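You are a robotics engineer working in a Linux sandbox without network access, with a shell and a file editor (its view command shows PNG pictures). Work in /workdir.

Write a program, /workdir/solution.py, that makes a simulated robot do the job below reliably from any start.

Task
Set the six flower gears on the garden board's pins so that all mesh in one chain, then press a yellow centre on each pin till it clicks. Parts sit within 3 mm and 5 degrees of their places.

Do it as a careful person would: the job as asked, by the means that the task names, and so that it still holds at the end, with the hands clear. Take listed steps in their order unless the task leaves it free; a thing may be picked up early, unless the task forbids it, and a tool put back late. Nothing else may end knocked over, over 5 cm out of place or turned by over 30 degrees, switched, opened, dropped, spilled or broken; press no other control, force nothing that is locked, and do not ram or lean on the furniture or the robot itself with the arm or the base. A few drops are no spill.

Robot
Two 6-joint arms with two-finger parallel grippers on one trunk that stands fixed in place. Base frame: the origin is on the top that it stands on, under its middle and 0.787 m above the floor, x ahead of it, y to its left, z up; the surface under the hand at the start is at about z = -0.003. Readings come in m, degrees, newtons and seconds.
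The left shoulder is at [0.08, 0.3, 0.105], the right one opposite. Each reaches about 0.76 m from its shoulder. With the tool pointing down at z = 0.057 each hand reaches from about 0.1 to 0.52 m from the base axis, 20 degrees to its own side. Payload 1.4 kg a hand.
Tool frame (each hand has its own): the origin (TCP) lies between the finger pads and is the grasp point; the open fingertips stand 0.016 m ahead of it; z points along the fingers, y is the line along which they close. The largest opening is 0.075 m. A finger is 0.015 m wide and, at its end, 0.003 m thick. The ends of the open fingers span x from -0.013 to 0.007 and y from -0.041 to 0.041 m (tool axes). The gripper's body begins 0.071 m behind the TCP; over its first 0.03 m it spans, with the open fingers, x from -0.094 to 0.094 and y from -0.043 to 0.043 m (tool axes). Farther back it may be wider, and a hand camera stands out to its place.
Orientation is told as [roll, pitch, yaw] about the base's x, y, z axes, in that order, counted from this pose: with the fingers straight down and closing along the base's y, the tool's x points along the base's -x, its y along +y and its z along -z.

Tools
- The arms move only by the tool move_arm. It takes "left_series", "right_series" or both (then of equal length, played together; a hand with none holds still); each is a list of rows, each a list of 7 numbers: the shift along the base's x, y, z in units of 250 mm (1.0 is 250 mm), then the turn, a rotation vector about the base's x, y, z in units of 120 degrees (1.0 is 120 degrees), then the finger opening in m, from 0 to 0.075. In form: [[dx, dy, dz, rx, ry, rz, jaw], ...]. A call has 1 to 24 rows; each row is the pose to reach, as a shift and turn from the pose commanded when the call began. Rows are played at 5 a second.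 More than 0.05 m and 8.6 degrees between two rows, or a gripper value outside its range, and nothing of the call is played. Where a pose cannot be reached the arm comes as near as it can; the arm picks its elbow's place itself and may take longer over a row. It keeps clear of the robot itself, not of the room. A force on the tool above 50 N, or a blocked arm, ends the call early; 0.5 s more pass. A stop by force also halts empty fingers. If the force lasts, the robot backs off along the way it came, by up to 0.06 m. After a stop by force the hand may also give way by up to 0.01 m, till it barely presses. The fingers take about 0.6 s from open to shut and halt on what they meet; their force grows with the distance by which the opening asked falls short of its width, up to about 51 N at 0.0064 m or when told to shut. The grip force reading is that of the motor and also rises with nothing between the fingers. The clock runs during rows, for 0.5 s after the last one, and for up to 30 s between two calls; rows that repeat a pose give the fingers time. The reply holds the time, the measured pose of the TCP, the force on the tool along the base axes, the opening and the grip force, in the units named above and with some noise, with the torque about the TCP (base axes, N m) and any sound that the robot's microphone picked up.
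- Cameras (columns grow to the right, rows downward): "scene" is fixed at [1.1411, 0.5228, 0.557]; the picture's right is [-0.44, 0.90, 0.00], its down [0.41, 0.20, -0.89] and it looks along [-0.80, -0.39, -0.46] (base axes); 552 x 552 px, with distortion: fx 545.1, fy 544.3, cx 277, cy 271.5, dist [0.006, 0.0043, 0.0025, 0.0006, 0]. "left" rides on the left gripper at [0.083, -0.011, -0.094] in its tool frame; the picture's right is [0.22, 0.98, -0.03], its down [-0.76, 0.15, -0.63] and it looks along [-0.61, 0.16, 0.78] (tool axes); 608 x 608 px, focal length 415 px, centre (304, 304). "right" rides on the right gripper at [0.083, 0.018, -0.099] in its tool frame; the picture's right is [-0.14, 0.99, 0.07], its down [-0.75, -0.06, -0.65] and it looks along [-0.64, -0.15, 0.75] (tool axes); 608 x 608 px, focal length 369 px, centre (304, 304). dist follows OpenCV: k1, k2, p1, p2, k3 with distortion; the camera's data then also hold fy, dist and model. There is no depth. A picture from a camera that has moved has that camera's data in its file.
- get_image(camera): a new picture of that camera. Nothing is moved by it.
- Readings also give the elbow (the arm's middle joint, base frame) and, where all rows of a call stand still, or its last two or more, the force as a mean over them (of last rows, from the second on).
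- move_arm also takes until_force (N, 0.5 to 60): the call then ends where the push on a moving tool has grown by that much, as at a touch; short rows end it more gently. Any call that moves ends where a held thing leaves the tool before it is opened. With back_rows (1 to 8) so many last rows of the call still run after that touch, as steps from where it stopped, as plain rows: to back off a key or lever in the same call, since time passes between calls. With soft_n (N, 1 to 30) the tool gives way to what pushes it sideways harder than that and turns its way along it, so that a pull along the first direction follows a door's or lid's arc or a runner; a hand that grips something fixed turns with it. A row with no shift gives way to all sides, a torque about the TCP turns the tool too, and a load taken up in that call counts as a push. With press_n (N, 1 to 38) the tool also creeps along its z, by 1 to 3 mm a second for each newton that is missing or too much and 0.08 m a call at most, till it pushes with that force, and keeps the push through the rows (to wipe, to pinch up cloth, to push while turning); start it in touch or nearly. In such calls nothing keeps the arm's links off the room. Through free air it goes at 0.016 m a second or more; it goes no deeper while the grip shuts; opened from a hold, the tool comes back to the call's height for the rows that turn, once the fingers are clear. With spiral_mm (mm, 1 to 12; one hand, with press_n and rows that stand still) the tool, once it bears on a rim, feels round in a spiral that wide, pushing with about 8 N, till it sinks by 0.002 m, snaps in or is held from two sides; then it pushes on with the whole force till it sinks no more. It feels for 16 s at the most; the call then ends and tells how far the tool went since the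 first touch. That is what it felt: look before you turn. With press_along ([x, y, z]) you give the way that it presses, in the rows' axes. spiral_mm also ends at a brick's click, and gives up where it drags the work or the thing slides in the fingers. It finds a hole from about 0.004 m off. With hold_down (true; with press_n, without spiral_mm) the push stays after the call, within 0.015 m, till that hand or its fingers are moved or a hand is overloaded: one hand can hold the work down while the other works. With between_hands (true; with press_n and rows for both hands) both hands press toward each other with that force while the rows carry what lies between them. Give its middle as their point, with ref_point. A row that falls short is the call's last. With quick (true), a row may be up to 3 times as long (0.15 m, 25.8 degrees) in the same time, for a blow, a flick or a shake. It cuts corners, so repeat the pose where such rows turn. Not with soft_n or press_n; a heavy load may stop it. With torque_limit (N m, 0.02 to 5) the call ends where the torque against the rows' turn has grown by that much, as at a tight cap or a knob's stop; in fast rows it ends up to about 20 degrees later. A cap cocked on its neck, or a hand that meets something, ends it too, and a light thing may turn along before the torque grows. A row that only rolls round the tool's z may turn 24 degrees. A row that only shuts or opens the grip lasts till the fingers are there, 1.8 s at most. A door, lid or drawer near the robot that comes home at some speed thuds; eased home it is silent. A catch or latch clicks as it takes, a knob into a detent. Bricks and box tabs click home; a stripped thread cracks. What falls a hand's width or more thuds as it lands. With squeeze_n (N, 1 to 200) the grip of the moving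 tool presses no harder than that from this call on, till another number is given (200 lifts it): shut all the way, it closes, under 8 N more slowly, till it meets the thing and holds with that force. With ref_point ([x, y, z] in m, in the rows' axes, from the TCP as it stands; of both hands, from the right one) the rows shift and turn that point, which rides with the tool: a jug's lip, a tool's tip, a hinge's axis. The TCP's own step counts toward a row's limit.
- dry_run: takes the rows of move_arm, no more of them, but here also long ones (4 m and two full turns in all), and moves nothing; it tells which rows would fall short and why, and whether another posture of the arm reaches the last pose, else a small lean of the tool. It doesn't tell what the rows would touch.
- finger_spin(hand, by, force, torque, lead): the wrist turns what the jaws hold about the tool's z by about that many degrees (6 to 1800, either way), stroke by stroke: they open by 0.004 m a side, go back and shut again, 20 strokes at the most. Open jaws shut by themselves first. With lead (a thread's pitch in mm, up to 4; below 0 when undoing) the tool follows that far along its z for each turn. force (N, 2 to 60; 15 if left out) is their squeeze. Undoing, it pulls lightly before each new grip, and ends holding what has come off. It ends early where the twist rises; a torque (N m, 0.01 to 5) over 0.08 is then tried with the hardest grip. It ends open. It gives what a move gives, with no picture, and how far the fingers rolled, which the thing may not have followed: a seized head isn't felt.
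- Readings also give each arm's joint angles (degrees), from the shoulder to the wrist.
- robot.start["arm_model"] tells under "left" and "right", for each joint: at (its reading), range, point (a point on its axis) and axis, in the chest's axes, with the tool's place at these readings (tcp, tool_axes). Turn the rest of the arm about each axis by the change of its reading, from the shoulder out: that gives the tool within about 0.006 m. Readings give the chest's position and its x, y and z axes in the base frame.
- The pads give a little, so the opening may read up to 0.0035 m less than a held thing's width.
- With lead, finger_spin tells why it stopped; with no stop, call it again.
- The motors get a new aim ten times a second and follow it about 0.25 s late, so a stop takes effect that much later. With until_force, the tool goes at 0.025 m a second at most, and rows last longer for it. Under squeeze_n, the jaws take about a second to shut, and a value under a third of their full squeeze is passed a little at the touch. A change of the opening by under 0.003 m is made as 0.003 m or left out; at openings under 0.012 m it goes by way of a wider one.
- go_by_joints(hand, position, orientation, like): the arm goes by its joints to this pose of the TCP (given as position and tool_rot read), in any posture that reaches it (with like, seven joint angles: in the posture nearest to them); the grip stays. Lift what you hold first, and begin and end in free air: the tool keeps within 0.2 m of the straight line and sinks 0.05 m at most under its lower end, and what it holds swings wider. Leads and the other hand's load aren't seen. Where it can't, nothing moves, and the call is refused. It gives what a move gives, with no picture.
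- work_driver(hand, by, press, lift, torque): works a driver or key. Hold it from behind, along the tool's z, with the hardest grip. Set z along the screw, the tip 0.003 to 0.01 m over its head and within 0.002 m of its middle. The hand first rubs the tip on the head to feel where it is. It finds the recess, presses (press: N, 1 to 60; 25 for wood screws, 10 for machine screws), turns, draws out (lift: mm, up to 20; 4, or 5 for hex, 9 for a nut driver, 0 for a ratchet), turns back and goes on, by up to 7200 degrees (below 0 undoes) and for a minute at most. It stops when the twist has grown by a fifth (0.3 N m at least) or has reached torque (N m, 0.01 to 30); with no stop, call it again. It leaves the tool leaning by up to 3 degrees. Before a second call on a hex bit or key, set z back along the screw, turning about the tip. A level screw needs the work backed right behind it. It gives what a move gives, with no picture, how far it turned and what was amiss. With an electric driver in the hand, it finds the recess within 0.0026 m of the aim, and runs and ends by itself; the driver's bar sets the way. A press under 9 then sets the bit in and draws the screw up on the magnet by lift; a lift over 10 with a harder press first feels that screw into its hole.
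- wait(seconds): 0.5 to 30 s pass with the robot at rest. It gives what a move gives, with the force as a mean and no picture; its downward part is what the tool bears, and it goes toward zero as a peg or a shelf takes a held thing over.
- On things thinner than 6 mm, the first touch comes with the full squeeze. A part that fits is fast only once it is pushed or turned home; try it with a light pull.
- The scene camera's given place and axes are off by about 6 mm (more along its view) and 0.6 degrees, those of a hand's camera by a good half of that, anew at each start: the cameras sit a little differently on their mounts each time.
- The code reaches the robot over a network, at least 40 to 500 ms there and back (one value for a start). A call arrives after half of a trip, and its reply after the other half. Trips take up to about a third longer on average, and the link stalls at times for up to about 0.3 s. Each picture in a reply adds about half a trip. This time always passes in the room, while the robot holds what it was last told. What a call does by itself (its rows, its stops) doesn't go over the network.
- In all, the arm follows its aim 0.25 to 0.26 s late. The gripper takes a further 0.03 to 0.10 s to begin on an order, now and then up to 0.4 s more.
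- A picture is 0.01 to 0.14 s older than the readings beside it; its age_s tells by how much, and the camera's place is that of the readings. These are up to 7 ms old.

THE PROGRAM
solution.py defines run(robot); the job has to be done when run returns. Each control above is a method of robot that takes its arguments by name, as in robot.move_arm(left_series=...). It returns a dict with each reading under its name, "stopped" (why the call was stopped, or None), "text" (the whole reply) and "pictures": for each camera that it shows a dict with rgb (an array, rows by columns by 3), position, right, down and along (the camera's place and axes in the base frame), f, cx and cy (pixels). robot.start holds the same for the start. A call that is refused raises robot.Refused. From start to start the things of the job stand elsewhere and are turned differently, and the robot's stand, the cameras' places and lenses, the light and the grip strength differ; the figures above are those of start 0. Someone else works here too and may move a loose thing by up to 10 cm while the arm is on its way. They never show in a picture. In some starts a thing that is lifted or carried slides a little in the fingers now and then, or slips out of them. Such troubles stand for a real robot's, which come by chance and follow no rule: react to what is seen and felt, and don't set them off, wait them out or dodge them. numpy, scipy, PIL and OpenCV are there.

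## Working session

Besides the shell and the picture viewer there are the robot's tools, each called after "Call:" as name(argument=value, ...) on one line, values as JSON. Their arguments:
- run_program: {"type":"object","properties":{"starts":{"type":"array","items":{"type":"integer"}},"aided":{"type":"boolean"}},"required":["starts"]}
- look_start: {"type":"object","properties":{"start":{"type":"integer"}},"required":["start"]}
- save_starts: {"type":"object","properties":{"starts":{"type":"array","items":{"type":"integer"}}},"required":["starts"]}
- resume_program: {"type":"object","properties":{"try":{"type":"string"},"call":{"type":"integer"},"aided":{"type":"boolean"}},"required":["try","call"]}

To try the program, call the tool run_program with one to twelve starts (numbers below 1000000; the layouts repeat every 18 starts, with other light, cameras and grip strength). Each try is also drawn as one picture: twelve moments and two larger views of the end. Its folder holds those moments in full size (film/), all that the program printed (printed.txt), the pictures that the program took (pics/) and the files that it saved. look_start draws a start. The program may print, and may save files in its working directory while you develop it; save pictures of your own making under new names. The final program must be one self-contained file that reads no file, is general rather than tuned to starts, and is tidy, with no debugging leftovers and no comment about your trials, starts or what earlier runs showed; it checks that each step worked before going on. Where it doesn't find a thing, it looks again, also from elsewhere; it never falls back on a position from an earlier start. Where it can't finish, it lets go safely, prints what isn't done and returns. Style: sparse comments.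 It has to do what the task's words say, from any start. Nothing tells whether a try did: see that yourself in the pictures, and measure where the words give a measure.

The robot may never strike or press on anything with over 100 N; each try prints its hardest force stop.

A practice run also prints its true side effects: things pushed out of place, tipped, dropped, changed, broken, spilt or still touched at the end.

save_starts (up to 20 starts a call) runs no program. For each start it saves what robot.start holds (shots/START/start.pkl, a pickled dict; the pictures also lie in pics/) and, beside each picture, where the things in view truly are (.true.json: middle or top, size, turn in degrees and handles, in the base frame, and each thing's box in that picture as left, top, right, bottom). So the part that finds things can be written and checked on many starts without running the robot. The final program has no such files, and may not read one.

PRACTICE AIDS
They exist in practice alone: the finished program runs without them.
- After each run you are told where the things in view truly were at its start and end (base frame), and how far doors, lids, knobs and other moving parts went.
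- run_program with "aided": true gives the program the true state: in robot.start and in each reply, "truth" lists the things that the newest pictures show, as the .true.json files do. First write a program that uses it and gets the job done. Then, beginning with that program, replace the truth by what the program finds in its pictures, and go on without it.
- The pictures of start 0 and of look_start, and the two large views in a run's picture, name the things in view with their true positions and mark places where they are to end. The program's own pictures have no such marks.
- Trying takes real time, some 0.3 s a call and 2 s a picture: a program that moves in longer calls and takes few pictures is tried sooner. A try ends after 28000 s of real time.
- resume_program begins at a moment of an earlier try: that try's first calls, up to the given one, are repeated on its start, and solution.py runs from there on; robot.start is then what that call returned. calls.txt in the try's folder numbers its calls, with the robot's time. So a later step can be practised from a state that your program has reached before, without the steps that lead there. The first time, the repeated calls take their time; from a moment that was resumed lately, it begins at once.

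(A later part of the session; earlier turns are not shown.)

```bash
cd /workdir && cat src/room.py
```

```text
# ---------------------------------------------------------------- what is on the table

SWIVEL = np.eye(6)[0]
NEAR_SWEEP, FAR_SWEEP = np.array([0, -18, 94, 83, 58, 110.0]), np.array([0, 15, 55, 80, 120, -105.0])
SWEEP = [NEAR_SWEEP + SWIVEL * a for a in range(-100, 39, 23)] + [FAR_SWEEP + SWIVEL * a for a in range(55, -26, -20)]
PARKED = np.array([-25, -8, 80, 80, 90, 0.0])
MAST = solid((0.02, 0), 1.0, 0.05)


def table_grid(step):
    return np.stack(np.meshgrid(np.arange(-0.05, 0.85, step), np.arange(-0.85, 0.85, step)), -1)


def mosaic(views, images, grid, z):
    """The mean of images over the views, laid on the level z."""
    total, weight = 0, 0.3
    for view, image in zip(views, images):
        uv = view.project(flat3(grid, z))
        seen = view.sees(uv)[..., None]
        total, weight = total + sample(image, uv).reshape(grid.shape[:2] + (-1,)) * seen, weight + seen
    return (total / weight).astype(np.float32)


def tall_things(views, table):
    """Heights over a grid of what stands up: places that, seen from any side, hide the table behind them."""
    grid = table_grid(0.008)
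    shades = [np.log(blur(view.smooth, 2) + 25) for view in views]

    def layer(images, z):
        spots = [view.project(flat3(grid, z)) for view in views]
        return (np.array([sample(image, uv) for image, uv in zip(images, spots)]),
                np.array([view.sees(uv) for view, uv in zip(views, spots)]))

    def middle(colours, seen):
        ranked = np.sort(np.where(seen[..., None], colours, 9), axis=0)
        return np.take_along_axis(ranked, (seen.sum(0) // 2)[None, ..., None], 0)[0]

    def differs(change):
        return length(change - 0.7 * change.mean(-1, keepdims=True))

    colours, seen = layer(shades, table)
    gains = np.zeros((len(views), 1, 1, 3), np.float32)
    for _ in range(4):
        ground = middle(colours - gains, seen)
        gains[:, 0, 0] = [np.median((c - ground)[s], axis=0) if s.any() else np.zeros(3) for c, s in zip(colours, seen)]
    odd = []
    for view, shade, gain in zip(views, shades, gains):
        pixels = np.stack(np.meshgrid(*map(np.arange, view.size)), -1)
        cells = (view.on_plane(pixels, table)[..., :2] - grid[0, 0]) / 0.008
        odd.append(np.clip(differs(shade - gain - sample(ground, cells)) / 0.1 - 1, 0, 1))
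    levels, evidence = np.arange(0.04, 0.24, 0.012), []
    for level in levels:
        values, seen = layer(odd, table + level)
        evidence.append(blur((values * seen).sum(0) / (seen.sum(0) + 1), 0.8) - 0.42)
    standing = np.cumsum(evidence, axis=0)
    heights = levels[(standing >= 0.9 * standing.max(0)).argmax(0)]
    return grid, heights * (standing[:5].max(0) > 0.3) * (standing.max(0) > 0.6)


def part_solids(part, pose):
    hulls = [apply(pose, hull) for hull in part.hulls()]
    return [solid(h.mean(0), h[:, 2].max(), length((h - h.mean(0))[:, :2]).max()) for h in hulls]


class Item:
    """A gear or centre: pose is where it lies, seat is its pose on the board once it is on a pin."""

    def __init__(self, part, pose):
        self.part, self.pose, self.seat = part, pose, None


class Room:
    def __init__(self, arms):
        self.arms, self.board, self.sights = arms, None, []
        self.table, self.items = 0.0, []
        self.clutter, self.lowest_look = [], 0.25

    def solids(self, without=()):
        board, found = self.board, [MAST, solid((0, 0), self.table - 0.003, 2)] + self.clutter
        if board:
            found.append(solid(board.pose[:, 3], board.pose[2, 3], 0.004, board.half, bearing(board.pose[:, 0])))
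            found += [solid(p, p[2] + board.pin_height, PIN_RADIUS) for p in apply(board.pose, board.pins)]
        for item in self.items:
            pose = item.pose if item.seat is None else board.pose @ item.seat
            if pose is not None and item not in without:
                found += part_solids(item.part, pose)
        return found

    def park(self, arm):
        if np.abs(arm.q - PARKED).max() > 5:
            arm.travel(PARKED, self.solids())

    def go(self, arm, posture, without=()):
        for other in self.arms:
            if other is not arm:
                self.park(other)
        arm.travel(posture, self.solids(without))

    def sweep(self, arm):
        views = []
        for posture in SWEEP:
            self.go(arm, posture)
            views.append(arm.look())
        return views

    def peer(self, arm, target, roll, nearest):
        """A view of target, from no nearer than nearest, with the wrist rolled; None if there is no place for it."""
        gripper, solids, yaw = arm.gripper(), self.solids(), bearing(target - arm.chain.foot)
        for farther, aside, lean, sideways in product((0, 0.05, 0.1, 0.16, 0.24), (0, 0.25, -0.25), range(0, 41, 10), (0.2, 0)):
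            axes = tool_axes(yaw, lean) @ rot([sideways * roll * RAD, 0, 0]) @ spin(roll)
            sight = unit(np.array([aside, -0.3, 1])) * (nearest + farther)
            goal = frame(axes, target - axes @ apply(arm.mount, sight))
            if goal[2, 3] > self.lowest_look and (goal @ arm.mount)[2, 3] - target[2] > 0.5 * length(sight):
                q = arm.posture(goal)
                if q is not None and clearance(arm.balls(q, gripper), solids) > 0.03 and arm.route(q, solids):
                    self.go(arm, q)
                    return arm.look()
        return None

    def spot_board(self, views):
        """The board's rough place: where most of the table is green."""
        grid = table_grid(0.01)
        green = blur(mosaic(views, [looks_green(v).astype(np.float32) for v in views], grid, BOARD_HEIGHT), 6)
        if green.max() < 0.15:
            raise Trouble("the garden board isn't in view")
        return flat3(grid.reshape(-1, 2)[green.argmax()], BOARD_HEIGHT)

    def map_board(self, views, spot):
        """Starts the map from the fullest view of the board and adds the others."""
        rectangles = sorted(((*print_rectangle(v, spot), v) for v in views), key=lambda r: -r[0])
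        rectangles = [r for r in rectangles if r[0] > 0.15 * rectangles[0][0]]
        if not rectangles:
            raise Trouble("the garden board isn't in view")
        full = [r for r in rectangles if r[0] > 0.9 * rectangles[0][0]]
        _, pose, scale, first = min(full, key=lambda r: length(r[3].pose[:3, 3] - spot))
        board = self.board = Board(pose, scale)
        sight = board.locate(first, board.locate(first, inv(pose) @ first.pose, 0.02, 5).camera, 0.015, 4)
        board.absorb(sight)
        self.sights, waiting = [sight], [r[3] for r in rectangles if r[3] is not first]
        for shift, turn in ((0.03, 5), (0.01, 2)):
            waiting = [view for view in waiting if not self.add_sight(view, shift, turn)]
            board.adjust(self.sights, 2)
            self.calibrate()

    def add_sight(self, view, shift, turn):
        board = self.board
        view.update()
        sight = board.locate(view, inv(board.pose) @ view.pose, shift, turn)
        sight = board.locate(view, sight.camera, 0.01, 3)
        if len(sight.seen) < max(6, 0.4 * len(sight.uv)):
            return False
        board.absorb(sight)
        self.sights.append(sight)
        if len(self.sights) in (2, 4, 7):
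            board.adjust(self.sights, 1)
        return True

    def calibrate(self):
        """Fits the arms' errors and the board's size so that all sights agree on one level board."""
        count = len(Chain.ERROR_SPREAD)
        spread = np.r_[Chain.ERROR_SPREAD, Chain.ERROR_SPREAD, 0.01, 0.1]
        doubt = np.array([np.hypot(board_doubt(s), np.r_[[0.4 * MM + 0.001 * length(s.camera[:3, 3])] * 3, [0.002] * 3])
                          for s in self.sights])

        def residuals(y):
            x, poses = y * spread, []
            for s in self.sights:
                arm, seen = s.view.arm, inv(s.camera)
                error = x[self.arms.index(arm) * count:][:count]
                seen[:3, 3] *= 1 + x[-1]
                T = arm.chain.true_pose(s.view.q, error) @ arm.mount @ seen
                poses.append(np.r_[T[:3, 3] - UP * (0.02 + x[-2]), T[2, :2], bearing(T[:3, 0]) * RAD])
            poses = np.array(poses)
            # Only changes from sight to sight count sideways, so a board that was moved makes one outlier.
            slides = wrap(np.diff(poses, axis=0), 2 * math.pi) / np.hypot(doubt[1:], doubt[:-1])
            # In its first posture a tool lies within a few millimetres of where it is read.
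            firsts = [(arm.chain.true_pose(arm.first, x[k * count:][:count]) - arm.chain.forward(arm.first)[0])[:3, 3]
                      for k, arm in enumerate(self.arms)]
            return np.r_[(poses / doubt)[:, 2:5].ravel(), slides[:, [0, 1, 5]].ravel()], np.r_[y, np.ravel(firsts) / 0.004]

        y = np.r_[self.arms[0].error, self.arms[1].error, 0, 0] / spread
        y, _ = fit(lambda y: (residuals(y)[0] / 6, y), y, 4, 1e-3)
        y, _ = fit(residuals, y, 6, 1e-3)
        dbg('calibrate', len(self.sights), residuals(y)[0].std())
        x = y * spread
        self.arms[0].error, self.arms[1].error = x[:count], x[count:2 * count]
        self.board.rescale(1 + x[-1])
        self.board.pose[2, 3] = 0.02 + x[-2]
        for s in self.sights:
            s.camera[:3, 3] *= 1 + x[-1]
            s.view.update()
        self.board.place(self.sights[-1])

    def find(self, views, parts):
        """For each of parts, the places where the views show one like it, best first."""
        grid = table_grid(0.003)
        colours = mosaic(views, [np.dstack([p.colour(v) for p in parts]) for v in views], grid, self.table + 0.014)
        results = []
        for k, part in enumerate(parts):
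            size, found = part.radius / 0.003, []
            blobs = blur(colours[..., k], size / 2) - blur(colours[..., k], 1.3 * size)
            for col, row in maxima(blobs, 0.02, 7)[:5 if isinstance(part, Gear) else 24]:
                place = flat3(grid[row, col], self.table + 0.003)
                if self.board.beyond(place) < 0:
                    place[2] = self.board.pose[2, 3] + 0.003
                match = self.confirm(views, part, frame(None, place))
                if match and all(length((match.pose - other.pose)[:2, 3]) > 1.5 * part.radius for other in found):
                    found.append(match)
            results.append(sorted(found, key=lambda f: -f.quality))
        return results

    def confirm(self, views, part, guess):
        def handicap(view):
            hidden = 1 - view.sees(view.project(apply(guess, circle(12) * (part.radius + 0.01)))).mean()
            way = view.pose[:3, 3] - guess[:3, 3]
            return way @ way / way[2] + hidden + 9 * (hidden > 0.5)

        fits = []
        for view in sorted((v for v in views if handicap(v) < 9), key=handicap)[:3]:
            match = part.locate(view, inv(view.pose) @ guess, [0.02, 0.02, 0.004, 0.2, 0.2], 0.016, True)
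            fits.append(Record(pose=view.pose @ match.pose, quality=match.quality) if match else Record(quality=0))
            if len(fits) == 2 and max(f.quality for f in fits) < 0.4:
                break
        fits.sort(key=lambda f: -f.quality)
        quality = np.mean([f.quality for f in fits[:2]]) if fits else 0
        return Record(pose=fits[0].pose, quality=quality) if quality > 0.2 else None

    def survey(self):
        for arm in self.arms:
            arm.play(arm.steps([arm.aim, arm.lifted(arm.q, 0.2, 1), arm.lifted(arm.q, 0.3, 1)], 0.035))
        views = self.sweep(self.arms[0]) + self.sweep(self.arms[1])
        spot = self.spot_board(views)
        views += filter(None, [self.peer(arm, spot, roll, 0.33) for arm in self.arms[::-1] for roll in (-100, -65, 65, 100)])
        self.map_board(views, spot)
        board = self.board
        board.choose_pins(self.sights)
        self.table = board.pose[2, 3] - BOARD_HEIGHT * board.pin_height / PIN_HEIGHT
        for view in views:
            view.update()
        self.gears, self.cap = [Gear(colour, board.part_scale()) for colour in board.colours], Cap(board.part_scale())
        *gears, caps = self.find(views, self.gears + [self.cap])
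        dbg('found', [[round(f.quality, 2) for f in found[:8]] for found in gears + [caps]])
        self.items = [Item(gear, found[0].pose) for gear, found in zip(self.gears, gears) if found and found[0].quality > 0.5]
        caps = [c for c in caps if c.quality > 0.55 and all(length((c.pose - g.pose)[:2, 3]) > g.part.radius for g in self.items)]
        self.items += [Item(self.cap, c.pose) for c in caps[:len(board.pins)]]
        self.find_clutter(views)

    def find_clutter(self, views):
        grid, heights = tall_things(views, self.table)
        cells = flat3(grid)
        known = self.board.beyond(cells) < 0.012
        for item in self.items:
            known |= length(cells - flat3(item.pose[:3, 3])) < item.part.radius + 0.015
        for arm in self.arms:
            known |= length(cells - arm.chain.foot) < 0.09
        count, labels = cv2.connectedComponents(((heights > 0) & ~known).astype(np.uint8))
        self.clutter, self.lowest_look = [], 0.1
        for cell in (labels == k for k in range(1, count)):
            centre, size, angle = cv2.minAreaRect(grid[cell].astype(np.float32))
            if cell.sum() >= 4:
                self.clutter.append(solid(centre, self.table + np.percentile(heights[cell], 70), 0.006, np.array(size) / 2, angle))
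        dbg('clutter', np.round(self.clutter, 2)[:, [0, 1, 2, 4, 5]].tolist() if self.clutter else '')
```

```bash
cd /workdir && cat src/job.py src/log.py; cat lg.sh; cat lib.py
```

```text
# ---------------------------------------------------------------- the job

PAD, FINGERTIPS = np.array([-1.5, 0, 11]) * MM, np.array([[-7, 0, 16.5], [5.3, 0, 16.1]]) * MM
JAW_PLAY, TIP_GAP = 16 * MM, 2 * MM


def hold_on(part, yaw, lean):
    """The tool's pose on a part, in the part's frame."""
    axes = tool_axes(yaw, lean)
    return frame(axes, flat3(-axes @ PAD, part.grip_floor + TIP_GAP - (FINGERTIPS @ axes[2]).min()))


def backed(pose, distance):
    return pose @ frame(None, -UP * distance)


class Job:
    def __init__(self, robot):
        self.arms = [Arm(robot, "left"), Arm(robot, "right")]
        self.room = Room(self.arms)
        self.gears = {}

    def seats(self, part, pin):
        """The poses on the board in which part may sit at that pin."""
        pins, step, phase = self.room.board.pins, 15.0, 0.0
        if isinstance(part, Gear) and pin - 1 in self.gears:
            neighbour, line, step = self.gears[pin - 1], bearing(pins[pin] - pins[pin - 1]), part.step / RAD
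            phase = line + 180 + step * (0.5 - (bearing(neighbour.seat[:, 0]) - line) * RAD / neighbour.part.step)
        return [frame(spin(phase + a), pins[pin] + UP * part.seat_height) for a in np.arange(0, 359, step)]

    def spare_room(self, arm, goal, lift, part, solids):
        """The arm's clearance at goal; minus one where it can't reach that pose and lift from it."""
        q = arm.posture(frame(None, UP * lift + 7 * MM * unit(goal[:3, 3] - arm.chain.foot)) @ goal, margin=2)
        q = None if q is None else arm.posture(goal, q, 2)
        return -1 if q is None else clearance(arm.balls(q, gripper_balls(part.grip_width + JAW_PLAY, arm.mount)), solids)

    def best_seat(self, arm, part, hold, pin, solids):
        board, options = self.room.board, []
        for seat in self.seats(part, pin):
            goal = board.pose @ seat @ hold
            aside = abs(wrap(bearing(goal[:, 1]) - 90 - bearing(goal[:3, 3] - arm.chain.foot)))
            options.append((aside, goal, seat))
        best = math.inf, None
        for aside, goal, seat in sorted(options, key=lambda o: o[0]):
            if aside < 100 and 0.2 * aside < best[0]:
                spare = self.spare_room(arm, goal, board.pin_height - seat[2, 3] + 14 * MM, part, solids)
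                cost = 0.2 * aside + 3 * max(8 - spare / MM, 0)
                if spare > 1.5 * MM and cost < best[0]:
                    best = cost, seat
        return best

    def plan(self, item, pin):
        """The arm and the hold that best serve both to pick item up and to set it on pin."""
        part, solids, best = item.part, self.room.solids([item]), (math.inf, None, None)
        around_item, around_pin = solids + part_solids(part, item.pose)[2:], self.room.solids([item, self.gears.get(pin)])
        if pin in self.gears:
            around_pin += part_solids(self.gears[pin].part, self.room.board.pose @ self.gears[pin].seat)[::2]
        options = product(self.arms, range(0, 50, 5), range(-90, 91, 15))
        for arm, lean, aside in sorted(options, key=lambda o: o[1] + 0.15 * abs(o[2])):
            cost = lean + 0.15 * abs(aside) + 20 * length(item.pose[:3, 3] - arm.chain.foot)
            if cost < best[0]:
                hold = hold_on(part, bearing(item.pose[:3, 3] - arm.chain.foot) + aside - bearing(item.pose[:, 0]), lean)
                spare = self.spare_room(arm, item.pose @ hold, 25 * MM, part, around_item)
                cost += 3 * max(8 - spare / MM, 0)
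                if spare > 0 and cost < best[0]:
                    cost += self.best_seat(arm, part, hold, pin, around_pin)[0]
                    if cost < best[0]:
                        best = cost, arm, hold
                        dbg.plan = (arm.side, lean, aside, round(spare / MM), round(cost))
        if best[1] is None:
            raise Trouble(f"no hand can bring the {part.name} to its pin")
        dbg('plan', part.name, dbg.plan)
        return best[1:]

    def see_item(self, arm, item, reach, loose=False):
        view = arm.look()
        spread = [reach, reach, reach / 4] + [0.15 if loose else 0.03] * 2
        match = item.part.locate(view, inv(view.pose) @ item.pose, spread, reach, loose)
        dbg('see', view.number, match and (round(match.quality, 2), ((view.pose @ match.pose - item.pose)[:3, 3] / MM).round(1).tolist(), round(((view.pose @ match.pose)[2, 3] - self.room.table) / MM, 1), round(slant(view.pose @ match.pose), 1)))
        if not match or match.quality < 0.5:
            raise Trouble(f"the {item.part.name} isn't where it was")
        item.pose = view.pose @ match.pose
        dbg.note(view, part=item.part.name, in_camera=match.pose)
        if slant(item.pose) < 3:
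            item.pose = frame(spin(bearing(item.pose[:, 0])), item.pose[:3, 3])

    def see_grip(self, arm, view):
        spread = [3 * MM, 3 * MM, 2 * MM if isinstance(arm.held, Gear) else 0.15 * MM, 0.02, 0.02]
        match = arm.held.locate(view, inv(arm.mount) @ self.first_grip, spread, 5 * MM)
        dbg('grip', view.number, match and (round(match.quality, 2), ((arm.mount @ match.pose - self.first_grip)[:3, 3] / MM).round(1).tolist(), round((arm.mount @ match.pose)[1, 3] / MM, 2), round(slant(inv(self.first_grip) @ arm.mount @ match.pose), 1)))
        if not match or match.quality < 0.4:
            raise Trouble(f"the {arm.held.name} isn't seen in the hand")
        dbg.note(view, part=arm.held.name, in_camera=match.pose)
        arm.grip = arm.mount @ match.pose

    def see_board(self, arm, view):
        """The board's pose as this view has it."""
        board = self.room.board
        guess = inv(board.pose) @ view.pose
        view.hide([apply(inv(guess) @ i.seat, h) for i in self.room.items if i.seat is not None for h in i.part.hulls()])
        view.hide(arm.held_hulls())
        sight = board.locate(view, guess)
        seen = view.pose @ inv(sight.camera)
        dbg('board', len(sight.seen), len(sight.uv), (board_doubt(sight)[:3] / MM).round(2).tolist(), ((guess - sight.camera)[:3, 3] / MM).round(1).tolist(), round(slant(seen), 1))
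        if len(sight.seen) < max(2, 0.5 * len(sight.uv)):
            raise Trouble("the board isn't where it was")
        dbg.note(view, camera=sight.camera)
        board.place(sight)
        return seen

    def pick(self, item, arm, hold):
        room, part = self.room, item.part
        arm.jaw = part.grip_width + JAW_PLAY
        room.go(arm, arm.reach(backed(item.pose @ hold, 50 * MM)))
        self.see_item(arm, item, 16 * MM, True)
        arm.settle(backed(item.pose @ hold, 22 * MM))
        self.see_item(arm, item, 5 * MM)
        goal = item.pose @ hold
        arm.glide(goal)
        for _ in range(2):
            dbg('down', ((arm.pose() - goal)[:3, 3] / MM).round(1).tolist())
            if (arm.pose() - goal)[2, 3] > 1.5 * MM:
                arm.play([arm.aim + arm.reach(goal) - arm.q])
        arm.set_jaw(0)
        dbg('width', arm.width / MM, part.grip_width / MM, ((arm.pose() - goal)[:3, 3] / MM).round(1).tolist())
        if abs(arm.width - part.grip_width + 1.2 * MM) > 3 * MM:
            arm.set_jaw(part.grip_width + JAW_PLAY)
            arm.glide(backed(goal, 30 * MM))
            raise Trouble(f"the {part.name} wasn't gripped")
        arm.held, arm.grip, item.pose = part, inv(arm.pose()) @ item.pose, None
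        self.first_grip = arm.grip
        arm.glide(raised(goal, 25 * MM))
        self.see_grip(arm, arm.look())

    def put(self, arm, item, pin):
        room, board, part = self.room, self.room.board, item.part
        solids = room.solids([self.gears.get(pin)])
        if pin in self.gears:
            solids += part_solids(self.gears[pin].part, board.pose @ self.gears[pin].seat)[::2]
        seat = self.best_seat(arm, part, inv(arm.grip), pin, solids)[1]
        if seat is None:
            raise Trouble("no seat")
        rise = board.pin_height - seat[2, 3]
        room.go(arm, arm.reach(raised(board.pose @ seat @ inv(arm.grip), rise + 14 * MM)))

        def observe():
            view = arm.look()
            self.see_grip(arm, view)
            dbg.note(view, seat=seat, pin=pin)
            place = self.see_board(arm, view) @ seat
            off = inv(place) @ arm.pose() @ arm.grip
            dbg('OFF', (off[:3, 3] / MM).round(1).tolist(), round(bearing(off[:, 0]), 1), round(slant(off), 1), arm.load[:3].tolist())
            return place @ inv(arm.grip), off

        goal, off = observe()
        for attempt in range(3):
            arm.settle(raised(goal, rise + 5 * MM))
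            goal, off = observe()
            if length(off[:2, 3]) < 1.5 * MM:
                break
        if isinstance(part, Gear):
            arm.glide(raised(goal, rise - 12 * MM), 4 * MM)
            goal, off = observe()
            if off[2, 3] > rise - 5 * MM:
                arm.play([arm.reach(frame(None, d * r * MM) @ raised(goal, rise - 12 * MM)) + arm.trim for r in (3, 5, 7) for d in circle(8)])
                goal, off = observe()
        arm.glide(raised(goal, -5 * MM), 4 * MM)
        goal, off = observe()
        place = frame(goal[:3, :3], arm.pose()[:3, 3])
        if isinstance(part, Cap):
            for force in (8, 14, 20, 26, 32, 38):
                arm.press(place, force)
                dbg('press', force, [k for k in arm.reply if '_' not in k and k not in('stopped','text','time','truth','pictures') and 'chest' not in k and 'joints allow' not in k])
                _, off = observe()
                if 'click' in arm.reply['text']:
                    break
        arm.press(place, 0)
        arm.set_jaw(part.grip_width + JAW_PLAY)
        dbg('opened', arm.width, ((arm.pose() - place)[:3, 3] / MM).round(1).tolist())
        arm.held, item.seat = None, seat
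        arm.glide(raised(place, rise + 14 * MM))
        view = arm.look()
        match = part.locate(view, inv(view.pose) @ board.pose @ seat, [5 * MM] * 3 + [0.03] * 2, 6 * MM)
        off = inv(self.see_board(arm, view) @ seat) @ view.pose @ match.pose
        dbg.note(view, seat=seat, pin=pin, part=part.name, in_camera=match.pose, released=True)
        dbg('SEATED', view.number, round(match.quality, 2), (off[:3, 3] / MM).round(1).tolist(), round(bearing(off[:, 0]), 1), round(slant(off), 1))
        if isinstance(part, Gear):
            item.seat, self.gears[pin] = seat @ frame(spin(bearing(off[:, 0]))), item

    def work(self):
        room = self.room
        room.survey()
        for pin, gear in enumerate(room.gears):
            item = next(i for i in room.items if i.part is gear)
            arm, hold = self.plan(item, pin)
            self.pick(item, arm, hold)
            self.put(arm, item, pin)
        for pin in range(len(room.gears)):
            for item in [i for i in room.items if i.seat is None and i.pose is not None]:
                try:
                    arm, hold = self.plan(item, pin)
                except Trouble:
                    continue
                self.pick(item, arm, hold)
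                self.put(arm, item, pin)
                break
        for arm in self.arms:
            room.park(arm)


def run(robot):
    job = Job(robot)
    dbg.job = job
    job.work()


import pickle, traceback, time as _time, zlib
LOG, MOVES, LINES = [], [], []
class Tap:
    def __init__(s,robot): s.r=robot; s.start=robot.start; s.Refused=robot.Refused; s.n=0; s.time=0
    def get_image(s,**k):
        s.n+=1; s.last=s.r.get_image(**k); return s.last
    def move_arm(s,**k):
        s.n+=1; r=s.r.move_arm(**k); s.time=r['time']; return r
    def __getattr__(s,n):
        s.n+=1; return getattr(s.r,n)
def dbg(*a):
    LINES.append('%d %.0f '%(dbg.tap.n,dbg.tap.time)+' '.join(str(round(float(x),3) if isinstance(x,float) else x) for x in a).replace('np.float64',''))
dbg.note=lambda view,**k: view.log.update(k)
_look,_play,_run=Arm.look,Arm.play,run
def look(self):
    v=_look(self); r=self.robot.last; pic=dict(r['pictures'][self.side])
    pic['rgb']=cv2.imencode('.png',np.ascontiguousarray(pic['rgb'],np.uint8),[cv2.IMWRITE_PNG_COMPRESSION,1])[1]
    v.log=dict(side=self.side,q=self.q,pic=pic,truth=r.get('truth'),width=self.width,call=self.robot.n,error=self.error,mount=self.mount,
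        tag='/'.join(f.name for f in traceback.extract_stack()[-4:-1]),held=self.held and self.held.name,grip=self.grip)
    v.number=len(LOG); LOG.append(v.log); return v
def play(self,postures,**k):
    try: return _play(self,postures,**k)
    finally: MOVES.append(dict(side=self.side,aim=self.aim,q=self.q,load=self.load,call=self.robot.n,rows=len(postures),jaw=self.jaw,
        reply={a:b for a,b in self.reply.items() if a not in('pictures','truth','arm_model')},tag='/'.join(f.name for f in traceback.extract_stack()[-4:-1])))
Arm.look,Arm.play=look,play
def run(robot):
    dbg.tap=Tap(robot); t0=_time.process_time()
    try: _run(dbg.tap)
    except Exception: dbg(traceback.format_exc()); print(traceback.format_exc()[-400:])
    finally:
        b=dbg.job.room.board; dbg('cpu',_time.process_time()-t0,'pictures',len(LOG))
        open('dbg.txt','w').write('\n'.join(LINES)+'\n')
        pickle.dump(dict(start=robot.start,log=LOG,moves=MOVES,board=b and vars(b)),open('log.pkl','wb'))
#!/bin/bash
# lg.sh run pattern [from-pattern]
grep -E '^[0-9]+ [0-9]+ ' /workdir/runs/$1/dbg.txt | sed -n "/${3:-.}/,\$p" | cut -d' ' -f3- | grep -E "^($2)" | tr -d ',()' | cut -c1-220
import pickle,glob,os,time,sys
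from mont import mont
VERB=[1]
def dbg(*a):
    if VERB[0]: print(*[round(x,3) if isinstance(x,float) else x for x in a])
for _n in ('kin','view','board','parts','arm','room','job'):
    if os.path.exists(f'/workdir/src/{_n}.py'): exec(compile(open(f'/workdir/src/{_n}.py').read(),f'src/{_n}.py','exec'))
np.set_printoptions(precision=2,suppress=True,linewidth=170)
def probe(run):
    D=pickle.load(open(f'runs/{run}/log.pkl','rb')); L=D['log']; M={}
    for l in L:
        if l['tag']=='scene': continue
        if l['tag']=='start':
            v=View(l['pic'])
            m0=inv(l['T'])@v.pose; m,ok=find_mount(v,m0,l['width']); M[l['side']]=(m0,m)
            assert ok<1.2
        l['M']=M[l['side']]
    return L
def mkview(l):
    v=View(l['pic']); m0,m=l['M']
    v.tool=v.pose@inv(m0); v.pose=v.tool@m; v.mount=m
    v.clear=~grow(v.cover([apply(inv(m),h) for h in gripper_hulls(l['width'])]),3)
    return v
def outline(im,mask,col=(255,0,0)):
    cs,_=cv2.findContours(mask.astype('uint8'),cv2.RETR_LIST,cv2.CHAIN_APPROX_NONE); cv2.drawContours(im,cs,-1,col,1); return im
class Fake:
    class Refused(Exception): pass
    def __init__(s,start): s.start=start
    def get_image(s,camera): return {'pictures':{camera:s.pic}}
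def replay(run,calibrated=False):
    D=pickle.load(open(f'runs/{run}/log.pkl','rb')); R=Fake(D['start']); arms={s:Arm(R,s) for s in('left','right')}
    def view(i):
        l=D['log'][i]; a=arms[l['side']]; a.q=l['q']; a.width=l['width']; R.pic=dict(l['pic'])
        if R.pic['rgb'].ndim<3: R.pic['rgb']=cv2.imdecode(R.pic['rgb'],-1)
        if calibrated: a.error=l['error']; a.mount=l['mount']
        v=a.look(); v.log=l; v.number=i; return v
    return D,list(arms.values()),view
def truths(D):
    T={}
    for l in [D['start']]+D['log']:
        for t in l.get('truth') or []: T[(t['name'],str(t.get('centre')))]=t
    return list(T.values())
```

```bash
cd /workdir && grep -n "def print_rectangle" -A 22 src/board.py; ls runs; cat runs/017_start4/dbg.txt | cut -c1-200 | head -150
```

```text
71:def print_rectangle(view, near):
72-    """The area, pose and scale of the green print round the point near, from this view alone."""
73-    mask, _ = print_mask(view, view.cover([apply(inv(view.pose), near + 0.12 * circle(12))]))
74-    grid = near + flat3(np.stack(np.meshgrid(*[np.arange(-0.26, 0.26, 0.002)] * 2), -1))
75-    points = grid[view.lookup(mask, view.project(grid))]
76-    if len(points) < 500:
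77-        return 0.0, None, None
78-    centre, size, angle = cv2.minAreaRect(points[:, :2].astype(np.float32))
79-    pose = frame(spin(angle + 90 * (size[0] < size[1])), [*centre, near[2]])
80-    return len(points) * 0.002 ** 2, pose, max(size) / 2 / PRINT_HALF[0]
81-
82-
83-class Board:
84-    """A map of the board's top (outline, flecks, washers) that a camera is located against."""
85-
86-    def __init__(self, pose, scale):
87-        self.pose, self.scale, self.pin_height = pose, scale, PIN_HEIGHT
88-        self.half = PRINT_HALF * scale
89-        self.marks, self.kinds = np.zeros((0, 3)), np.zeros(0, int)
90-        self.pins, self.colours = np.zeros((0, 3)), []
91-
92-    def rescale(self, factor):
93-        self.scale, self.half = self.scale * factor, self.half * factor
002_start15
004_start0
005_start2
009_start13
009_start27
009_start4
009_start7
010_start0
010_start13
010_start9
011_start1
011_start8
012_start19
012_start22
012_start23
012_start26
012_start29
012_start33
013_start0
013_start4
014_start4
015_start0
015_start4
016_start0
016_start4
017_start0
017_start4
71 120 calibrate 17 0.64
71 120 calibrate 17 0.645
71 120 pins ('purple', 'pink', 'white', 'orange', 'blue', 'red') 0.123 27 1.059 [1.057, 1.057, 0.977]
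71 120 found [[(0.76)], [(0.71), (0.46), (0.27)], [(0.86)], [(0.67)], [(0.75)], [(0.72)], [(1.0), (1.0), (1.0), (1.0), (0.94), (0.86), (0.25)]]
71 120 clutter [[0.41, -0.8, 0.21, 0.08, 0.05], [0.43, -0.64, 0.16, 0.01, 0.05], [0.29, -0.63, 0.09, 0.0, 0.0], [0.79, -0.63, 0.12, 0.01, 0.01], [0.83, -0.5, 0.16, 0.08, 0.01], [0.74, -0.3, 0.2, 0.03,
71 120 plan purple gear ('left', 0, 0, 14, 9)
73 147 see 30 ((0.91), [0.6, -0.6, 5.6], (7.1), 0.1)
75 150 see 31 ((0.91), [-0.2, -0.9, 0.1], (7.3), 0.2)
76 152 down [0.4, 0.4, 3.3]
77 153 down [-0.8, 0.0, -1.6]
78 155 width 21.7 23.154 [-0.8, -0.2, -1.6]
80 156 grip 32 ((0.89), [0.2, -0.0, 0.4], (0.07), 0.1)
82 161 grip 33 ((0.75), [0.3, -0.0, 0.3], (0.05), 0.1)
82 161 board 13 13 [0.05, 0.04, 0.09] [0.2, 0.7, 1.1] 0.1
82 161 OFF [-0.1, 1.3, 42.7] 0.2 0.8 [1.9, -1.2, -0.4]
84 164 grip 34 ((0.75), [0.2, -0.0, 0.4], (0.05), 0.2)
84 164 board 13 13 [0.05, 0.04, 0.09] [0.4, -0.4, 0.6] 0.0
84 164 OFF [0.1, -0.7, 34.7] -0.3 0.3 [1.0, -0.5, 0.1]
86 166 grip 35 ((0.75), [0.2, 0.0, 0.5], (0.08), 0.2)
86 166 board 11 11 [0.04, 0.05, 0.1] [0.5, -0.2, 0.7] 0.1
86 166 OFF [0.4, -0.3, 20.7] -0.3 0.1 [0.6, -0.2, 0.1]
88 169 grip 36 ((0.74), [0.3, -0.0, 0.3], (0.02), 0.2)
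88 169 board 10 10 [0.04, 0.05, 0.1] [-0.0, -0.3, 0.3] 0.1
88 169 OFF [0.5, -0.1, 1.0] -0.1 0.5 [0.3, 0.0, -0.3]
90 172 opened 0.039 [-0.8, -0.0, 1.4]
92 174 board 14 14 [0.05, 0.04, 0.09] [0.4, 0.3, 1.4] 0.1
92 174 SEATED 37 0.74 [0.2, -0.2, -0.1] -0.1 0.1
92 174 plan pink gear ('right', 5, -15, 14, 13)
95 181 see 38 ((0.83), [9.1, -28.3, 3.0], (5.9), 0.1)
97 184 see 39 ((0.81), [0.2, -1.2, 0.3], (6.2), 0.3)
98 186 down [1.1, 0.7, 1.3]
98 186 down [1.1, 0.7, 1.3]
99 188 width 22.0 23.154 [0.7, 0.7, 1.2]
101 189 grip 40 ((0.79), [0.3, 0.9, -0.4], (0.04), 0.4)
104 197 grip 41 ((0.83), [0.2, 0.7, -0.5], (-0.12), 0.5)
104 197 board 8 8 [0.06, 0.12, 0.23] [0.2, 2.3, -0.5] 0.3
104 197 OFF [1.2, -4.2, 50.1] -0.1 0.8 [-1.1, -1.9, -0.2]
106 200 grip 42 ((0.85), [0.3, 0.8, -0.5], (-0.08), 0.3)
106 200 board 9 9 [0.05, 0.09, 0.2] [-0.7, -1.6, -0.2] 0.2
106 200 OFF [0.3, 1.7, 35.3] 0.4 0.3 [0.5, 0.3, 0.3]
108 202 grip 43 ((0.86), [0.3, 0.8, -0.5], (-0.07), 0.4)
108 202 board 8 8 [0.05, 0.09, 0.2] [0.3, -0.3, 0.1] 0.2
108 202 OFF [-1.5, -0.5, 32.5] 0.1 0.5 [1.1, 1.6, -0.5]
110 205 grip 44 ((0.82), [0.3, 0.7, -0.6], (-0.14), 0.5)
110 205 board 9 9 [0.05, 0.09, 0.21] [0.2, -0.3, -0.1] 0.2
110 205 OFF [0.9, 0.9, 37.4] -0.2 0.2 [1.0, 0.6, 0.1]
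112 208 grip 45 ((0.83), [0.3, 0.8, -0.5], (-0.06), 0.3)
112 208 board 7 7 [0.05, 0.09, 0.18] [-0.3, -0.6, 0.0] 0.1
112 208 OFF [0.0, 0.2, 17.0] 0.0 0.3 [0.4, 1.9, 0.2]
114 210 grip 46 ((0.83), [0.3, 0.8, -0.5], (-0.03), 0.3)
114 210 board 8 8 [0.05, 0.08, 0.14] [-0.4, -0.4, -0.4] 0.2
114 210 OFF [-0.2, 0.2, 0.0] 0.1 0.1 [0.6, 1.4, 4.3]
116 213 opened 0.039 [-0.8, -0.1, -0.1]
118 216 board 10 10 [0.05, 0.1, 0.21] [0.3, 0.4, -0.2] 0.2
118 216 SEATED 47 0.87 [-0.3, 0.2, -0.0] -0.0 0.3
118 216 plan white gear ('right', 0, -30, 11, 17)
120 219 see 48 ((0.9), [0.1, 0.4, 8.0], (6.5), 0.3)
122 222 see 49 ((0.91), [-0.4, -0.4, -0.3], (6.2), 0.3)
123 224 down [-0.1, 0.3, 1.1]
123 224 down [-0.1, 0.3, 1.1]
124 226 width 22.2 23.154 [-0.6, 0.2, 0.6]
126 228 grip 50 ((0.81), [-0.0, 0.2, 0.4], (0.07), 1.0)
128 232 grip 51 ((0.82), [0.4, 0.1, 0.1], (0.02), 0.4)
128 232 board 9 9 [0.05, 0.07, 0.08] [-0.1, 0.3, -0.5] 0.2
128 232 OFF [-2.8, -1.2, 46.3] -0.7 0.5 [0.3, -1.3, -0.7]
130 235 grip 52 ((0.87), [0.4, 0.1, 0.0], (-0.02), 0.5)
130 235 board 9 9 [0.05, 0.07, 0.08] [0.3, -0.1, -0.7] 0.0
130 235 OFF [-0.4, -0.7, 40.1] 0.0 0.4 [0.5, 0.0, -0.1]
132 237 grip 53 ((0.85), [0.4, 0.0, 0.2], (-0.05), 0.2)
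132 237 board 7 8 [0.05, 0.07, 0.06] [0.4, 0.5, -0.8] 0.1
132 237 OFF [-0.3, -0.2, 19.6] -0.1 0.2 [-0.2, 0.3, 0.9]
134 240 grip 54 ((0.85), [0.3, 0.0, 0.1], (-0.05), 0.6)
134 240 board 8 8 [0.04, 0.06, 0.07] [-0.1, -0.1, -1.0] 0.1
134 240 OFF [-0.1, 0.0, 0.1] -0.1 0.7 [0.3, 0.1, 2.6]
136 243 opened 0.039 [-0.4, -0.9, 0.4]
138 246 board 8 8 [0.06, 0.08, 0.08] [-0.1, -0.3, 0.0] 0.2
138 246 SEATED 55 0.88 [-0.3, 0.0, 0.2] -0.1 0.6
138 246 plan orange gear ('left', 0, 0, 16, 15)
141 253 see 56 ((0.94), [-0.5, -0.2, 2.1], (6.7), 0.2)
143 256 see 57 ((0.92), [-0.0, 0.7, -0.1], (6.6), 0.3)
144 258 down [0.5, -0.7, 2.4]
145 259 down [-0.4, -0.7, -1.1]
146 261 width 22.2 23.154 [-0.8, -0.5, -1.0]
148 262 grip 58 ((0.87), [0.8, -0.4, -0.3], (0.07), 0.1)
151 269 grip 59 ((0.8), [0.9, -0.4, -0.5], (0.07), 0.4)
151 269 board 8 8 [0.05, 0.06, 0.16] [0.8, -3.0, 0.3] 0.1
151 269 OFF [-2.6, -2.6, 44.2] -0.3 0.3 [0.1, -0.6, -0.2]
153 272 grip 60 ((0.8), [0.9, -0.4, -0.4], (0.05), 0.4)
153 272 board 8 8 [0.05, 0.06, 0.15] [1.0, -1.1, 0.4] 0.1
153 272 OFF [-0.7, -2.8, 40.3] -0.3 0.7 [0.4, -1.1, 0.6]
155 275 grip 61 ((0.8), [1.0, -0.4, -0.6], (0.02), 0.4)
155 275 board 9 10 [0.05, 0.05, 0.16] [-0.2, 0.5, -0.1] 0.1
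155 275 OFF [1.5, 1.3, 38.1] 0.3 0.0 [0.5, 0.1, 0.4]
157 278 grip 62 ((0.8), [1.0, -0.4, -0.6], (0.02), 0.4)
157 278 board 9 9 [0.05, 0.05, 0.15] [0.6, -0.6, 0.3] 0.2
157 278 OFF [-0.4, -0.9, 33.4] 0.1 0.1 [-0.1, 0.5, 0.6]
159 280 grip 63 ((0.8), [0.9, -0.3, -0.4], (0.08), 0.3)
159 280 board 8 8 [0.05, 0.06, 0.2] [0.3, -0.4, 0.3] 0.2
159 280 OFF [-0.0, -0.2, 19.5] 0.1 0.4 [-0.3, -0.3, -0.3]
161 283 grip 64 ((0.79), [0.9, -0.4, -0.5], (0.03), 0.3)
161 283 board 8 8 [0.05, 0.06, 0.17] [0.4, -0.5, 0.1] 0.2
161 283 OFF [0.3, -0.4, 0.2] -0.2 0.3 [0.5, -0.9, 3.4]
163 286 opened 0.039 [-0.5, -0.8, 2.2]
165 288 board 9 10 [0.05, 0.05, 0.15] [0.2, 0.2, 1.2] 0.1
165 288 SEATED 65 0.81 [0.5, -0.2, -0.3] -0.1 0.4
165 288 plan blue gear ('left', 10, 0, 21, 17)
167 292 see 66 ((0.94), [0.5, 1.3, -3.2], (6.5), 0.4)
169 295 see 67 ((0.9), [-0.6, -1.0, -0.5], (6.0), 0.3)
170 297 down [1.8, 0.7, 1.7]
171 298 down [-0.2, -0.3, -0.2]
172 300 width 21.7 23.154 [-0.5, 0.2, -0.5]
174 301 grip 68 ((0.85), [0.4, 0.2, -0.6], (0.04), 0.2)
176 307 grip 69 ((0.81), [0.3, 0.2, -0.4], (0.03), 0.2)
176 307 board 4 4 [0.2, 0.21, 0.2] [-1.8, 0.5, 0.9] 0.3
176 307 OFF [-0.0, 3.0, 40.3] 0.1 1.0 [2.2, -2.4, 0.2]
178 310 grip 70 ((0.78), [0.4, 0.2, -0.5], (0.01), 0.2)
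178 310 board 4 4 [0.17, 0.19, 0.19] [0.8, -0.3, 0.8] 0.0
178 310 OFF [-0.3, -1.3, 31.6] -0.3 0.4 [1.9, -2.6, -1.0]
180 312 grip 71 ((0.75), [0.4, 0.2, -0.5], (0.03), 0.1)
180 312 board 5 5 [0.18, 0.19, 0.17] [0.8, -0.4, 0.7] 0.0
180 312 OFF [-0.3, -0.1, 15.8] -0.4 0.3 [0.8, -1.1, -0.8]
182 314 grip 72 ((0.71), [0.3, 0.2, -0.5], (0.04), 0.3)
182 314 board 4 4 [0.19, 0.18, 0.17] [-0.2, -0.0, 0.1] 0.1
182 314 OFF [0.5, -0.1, 0.2] -0.1 0.5 [0.8, -1.2, 1.9]
184 317 opened 0.039 [-0.2, -0.6, 2.2]
186 320 board 5 5 [0.17, 0.19, 0.19] [-0.0, -0.4, 0.3] 0.2
186 320 SEATED 73 0.68 [0.4, -0.2, -0.4] 0.0 0.6
186 320 plan red gear ('right', 0, 60, 16, 13)
189 328 see 74 ((0.83), [-3.5, 1.4, 1.3], (5.6), 0.1)
191 331 see 75 ((0.79), [-0.6, -0.6, 0.4], (5.9), 0.1)
192 333 down [0.9, 0.2, 1.0]
192 333 down [0.9, 0.2, 1.0]
193 334 width 21.9 23.154 [1.0, 0.2, 0.7]
195 336 grip 76 ((0.78), [0.9, -0.6, -0.4], (-0.02), 0.1)
197 341 grip 77 ((0.87), [1.0, -0.6, -0.5], (-0.07), 0.1)
197 341 board 7 8 [0.05, 0.05, 0.09] [-1.1, 3.8, -0.8] 0.0
197 341 OFF [-1.8, 1.0, 45.5] 0.0 0.5 [0.4, -0.4, -0.9]
199 344 grip 78 ((0.87), [1.0, -0.6, -0.5], (-0.06), 0.1)
199 344 board 7 7 [0.05, 0.04, 0.08] [-0.5, -0.3, -0.9] 0.0
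199 344 OFF [-0.5, -0.9, 38.3] 0.3 0.4 [-0.1, -0.7, -0.6]
201 346 grip 79 ((0.85), [0.9, -0.6, -0.4], (-0.09), 0.3)
201 346 board 7 7 [0.04, 0.04, 0.07] [-0.4, -0.1, -0.8] 0.0
201 346 OFF [0.0, -0.2, 18.9] 0.2 0.3 [-1.2, -0.4, 0.4]
203 349 grip 80 ((0.83), [1.0, -0.6, -0.5], (-0.09), 0.3)
203 349 board 7 8 [0.04, 0.04, 0.06] [-0.1, 0.0, -1.1] 0.1
203 349 OFF [-0.7, -0.2, 0.0] 0.2 0.3 [-0.1, 0.3, 3.6]
205 352 opened 0.039 [0.0, -0.5, 0.7]
207 354 board 6 7 [0.05, 0.05, 0.09] [0.4, 0.5, 0.1] 0.1
207 354 SEATED 81 0.84 [-0.7, -0.2, -0.2] 0.2 0.1
207 354 plan yellow centre ('right', 10, 0, 6, 21)
```

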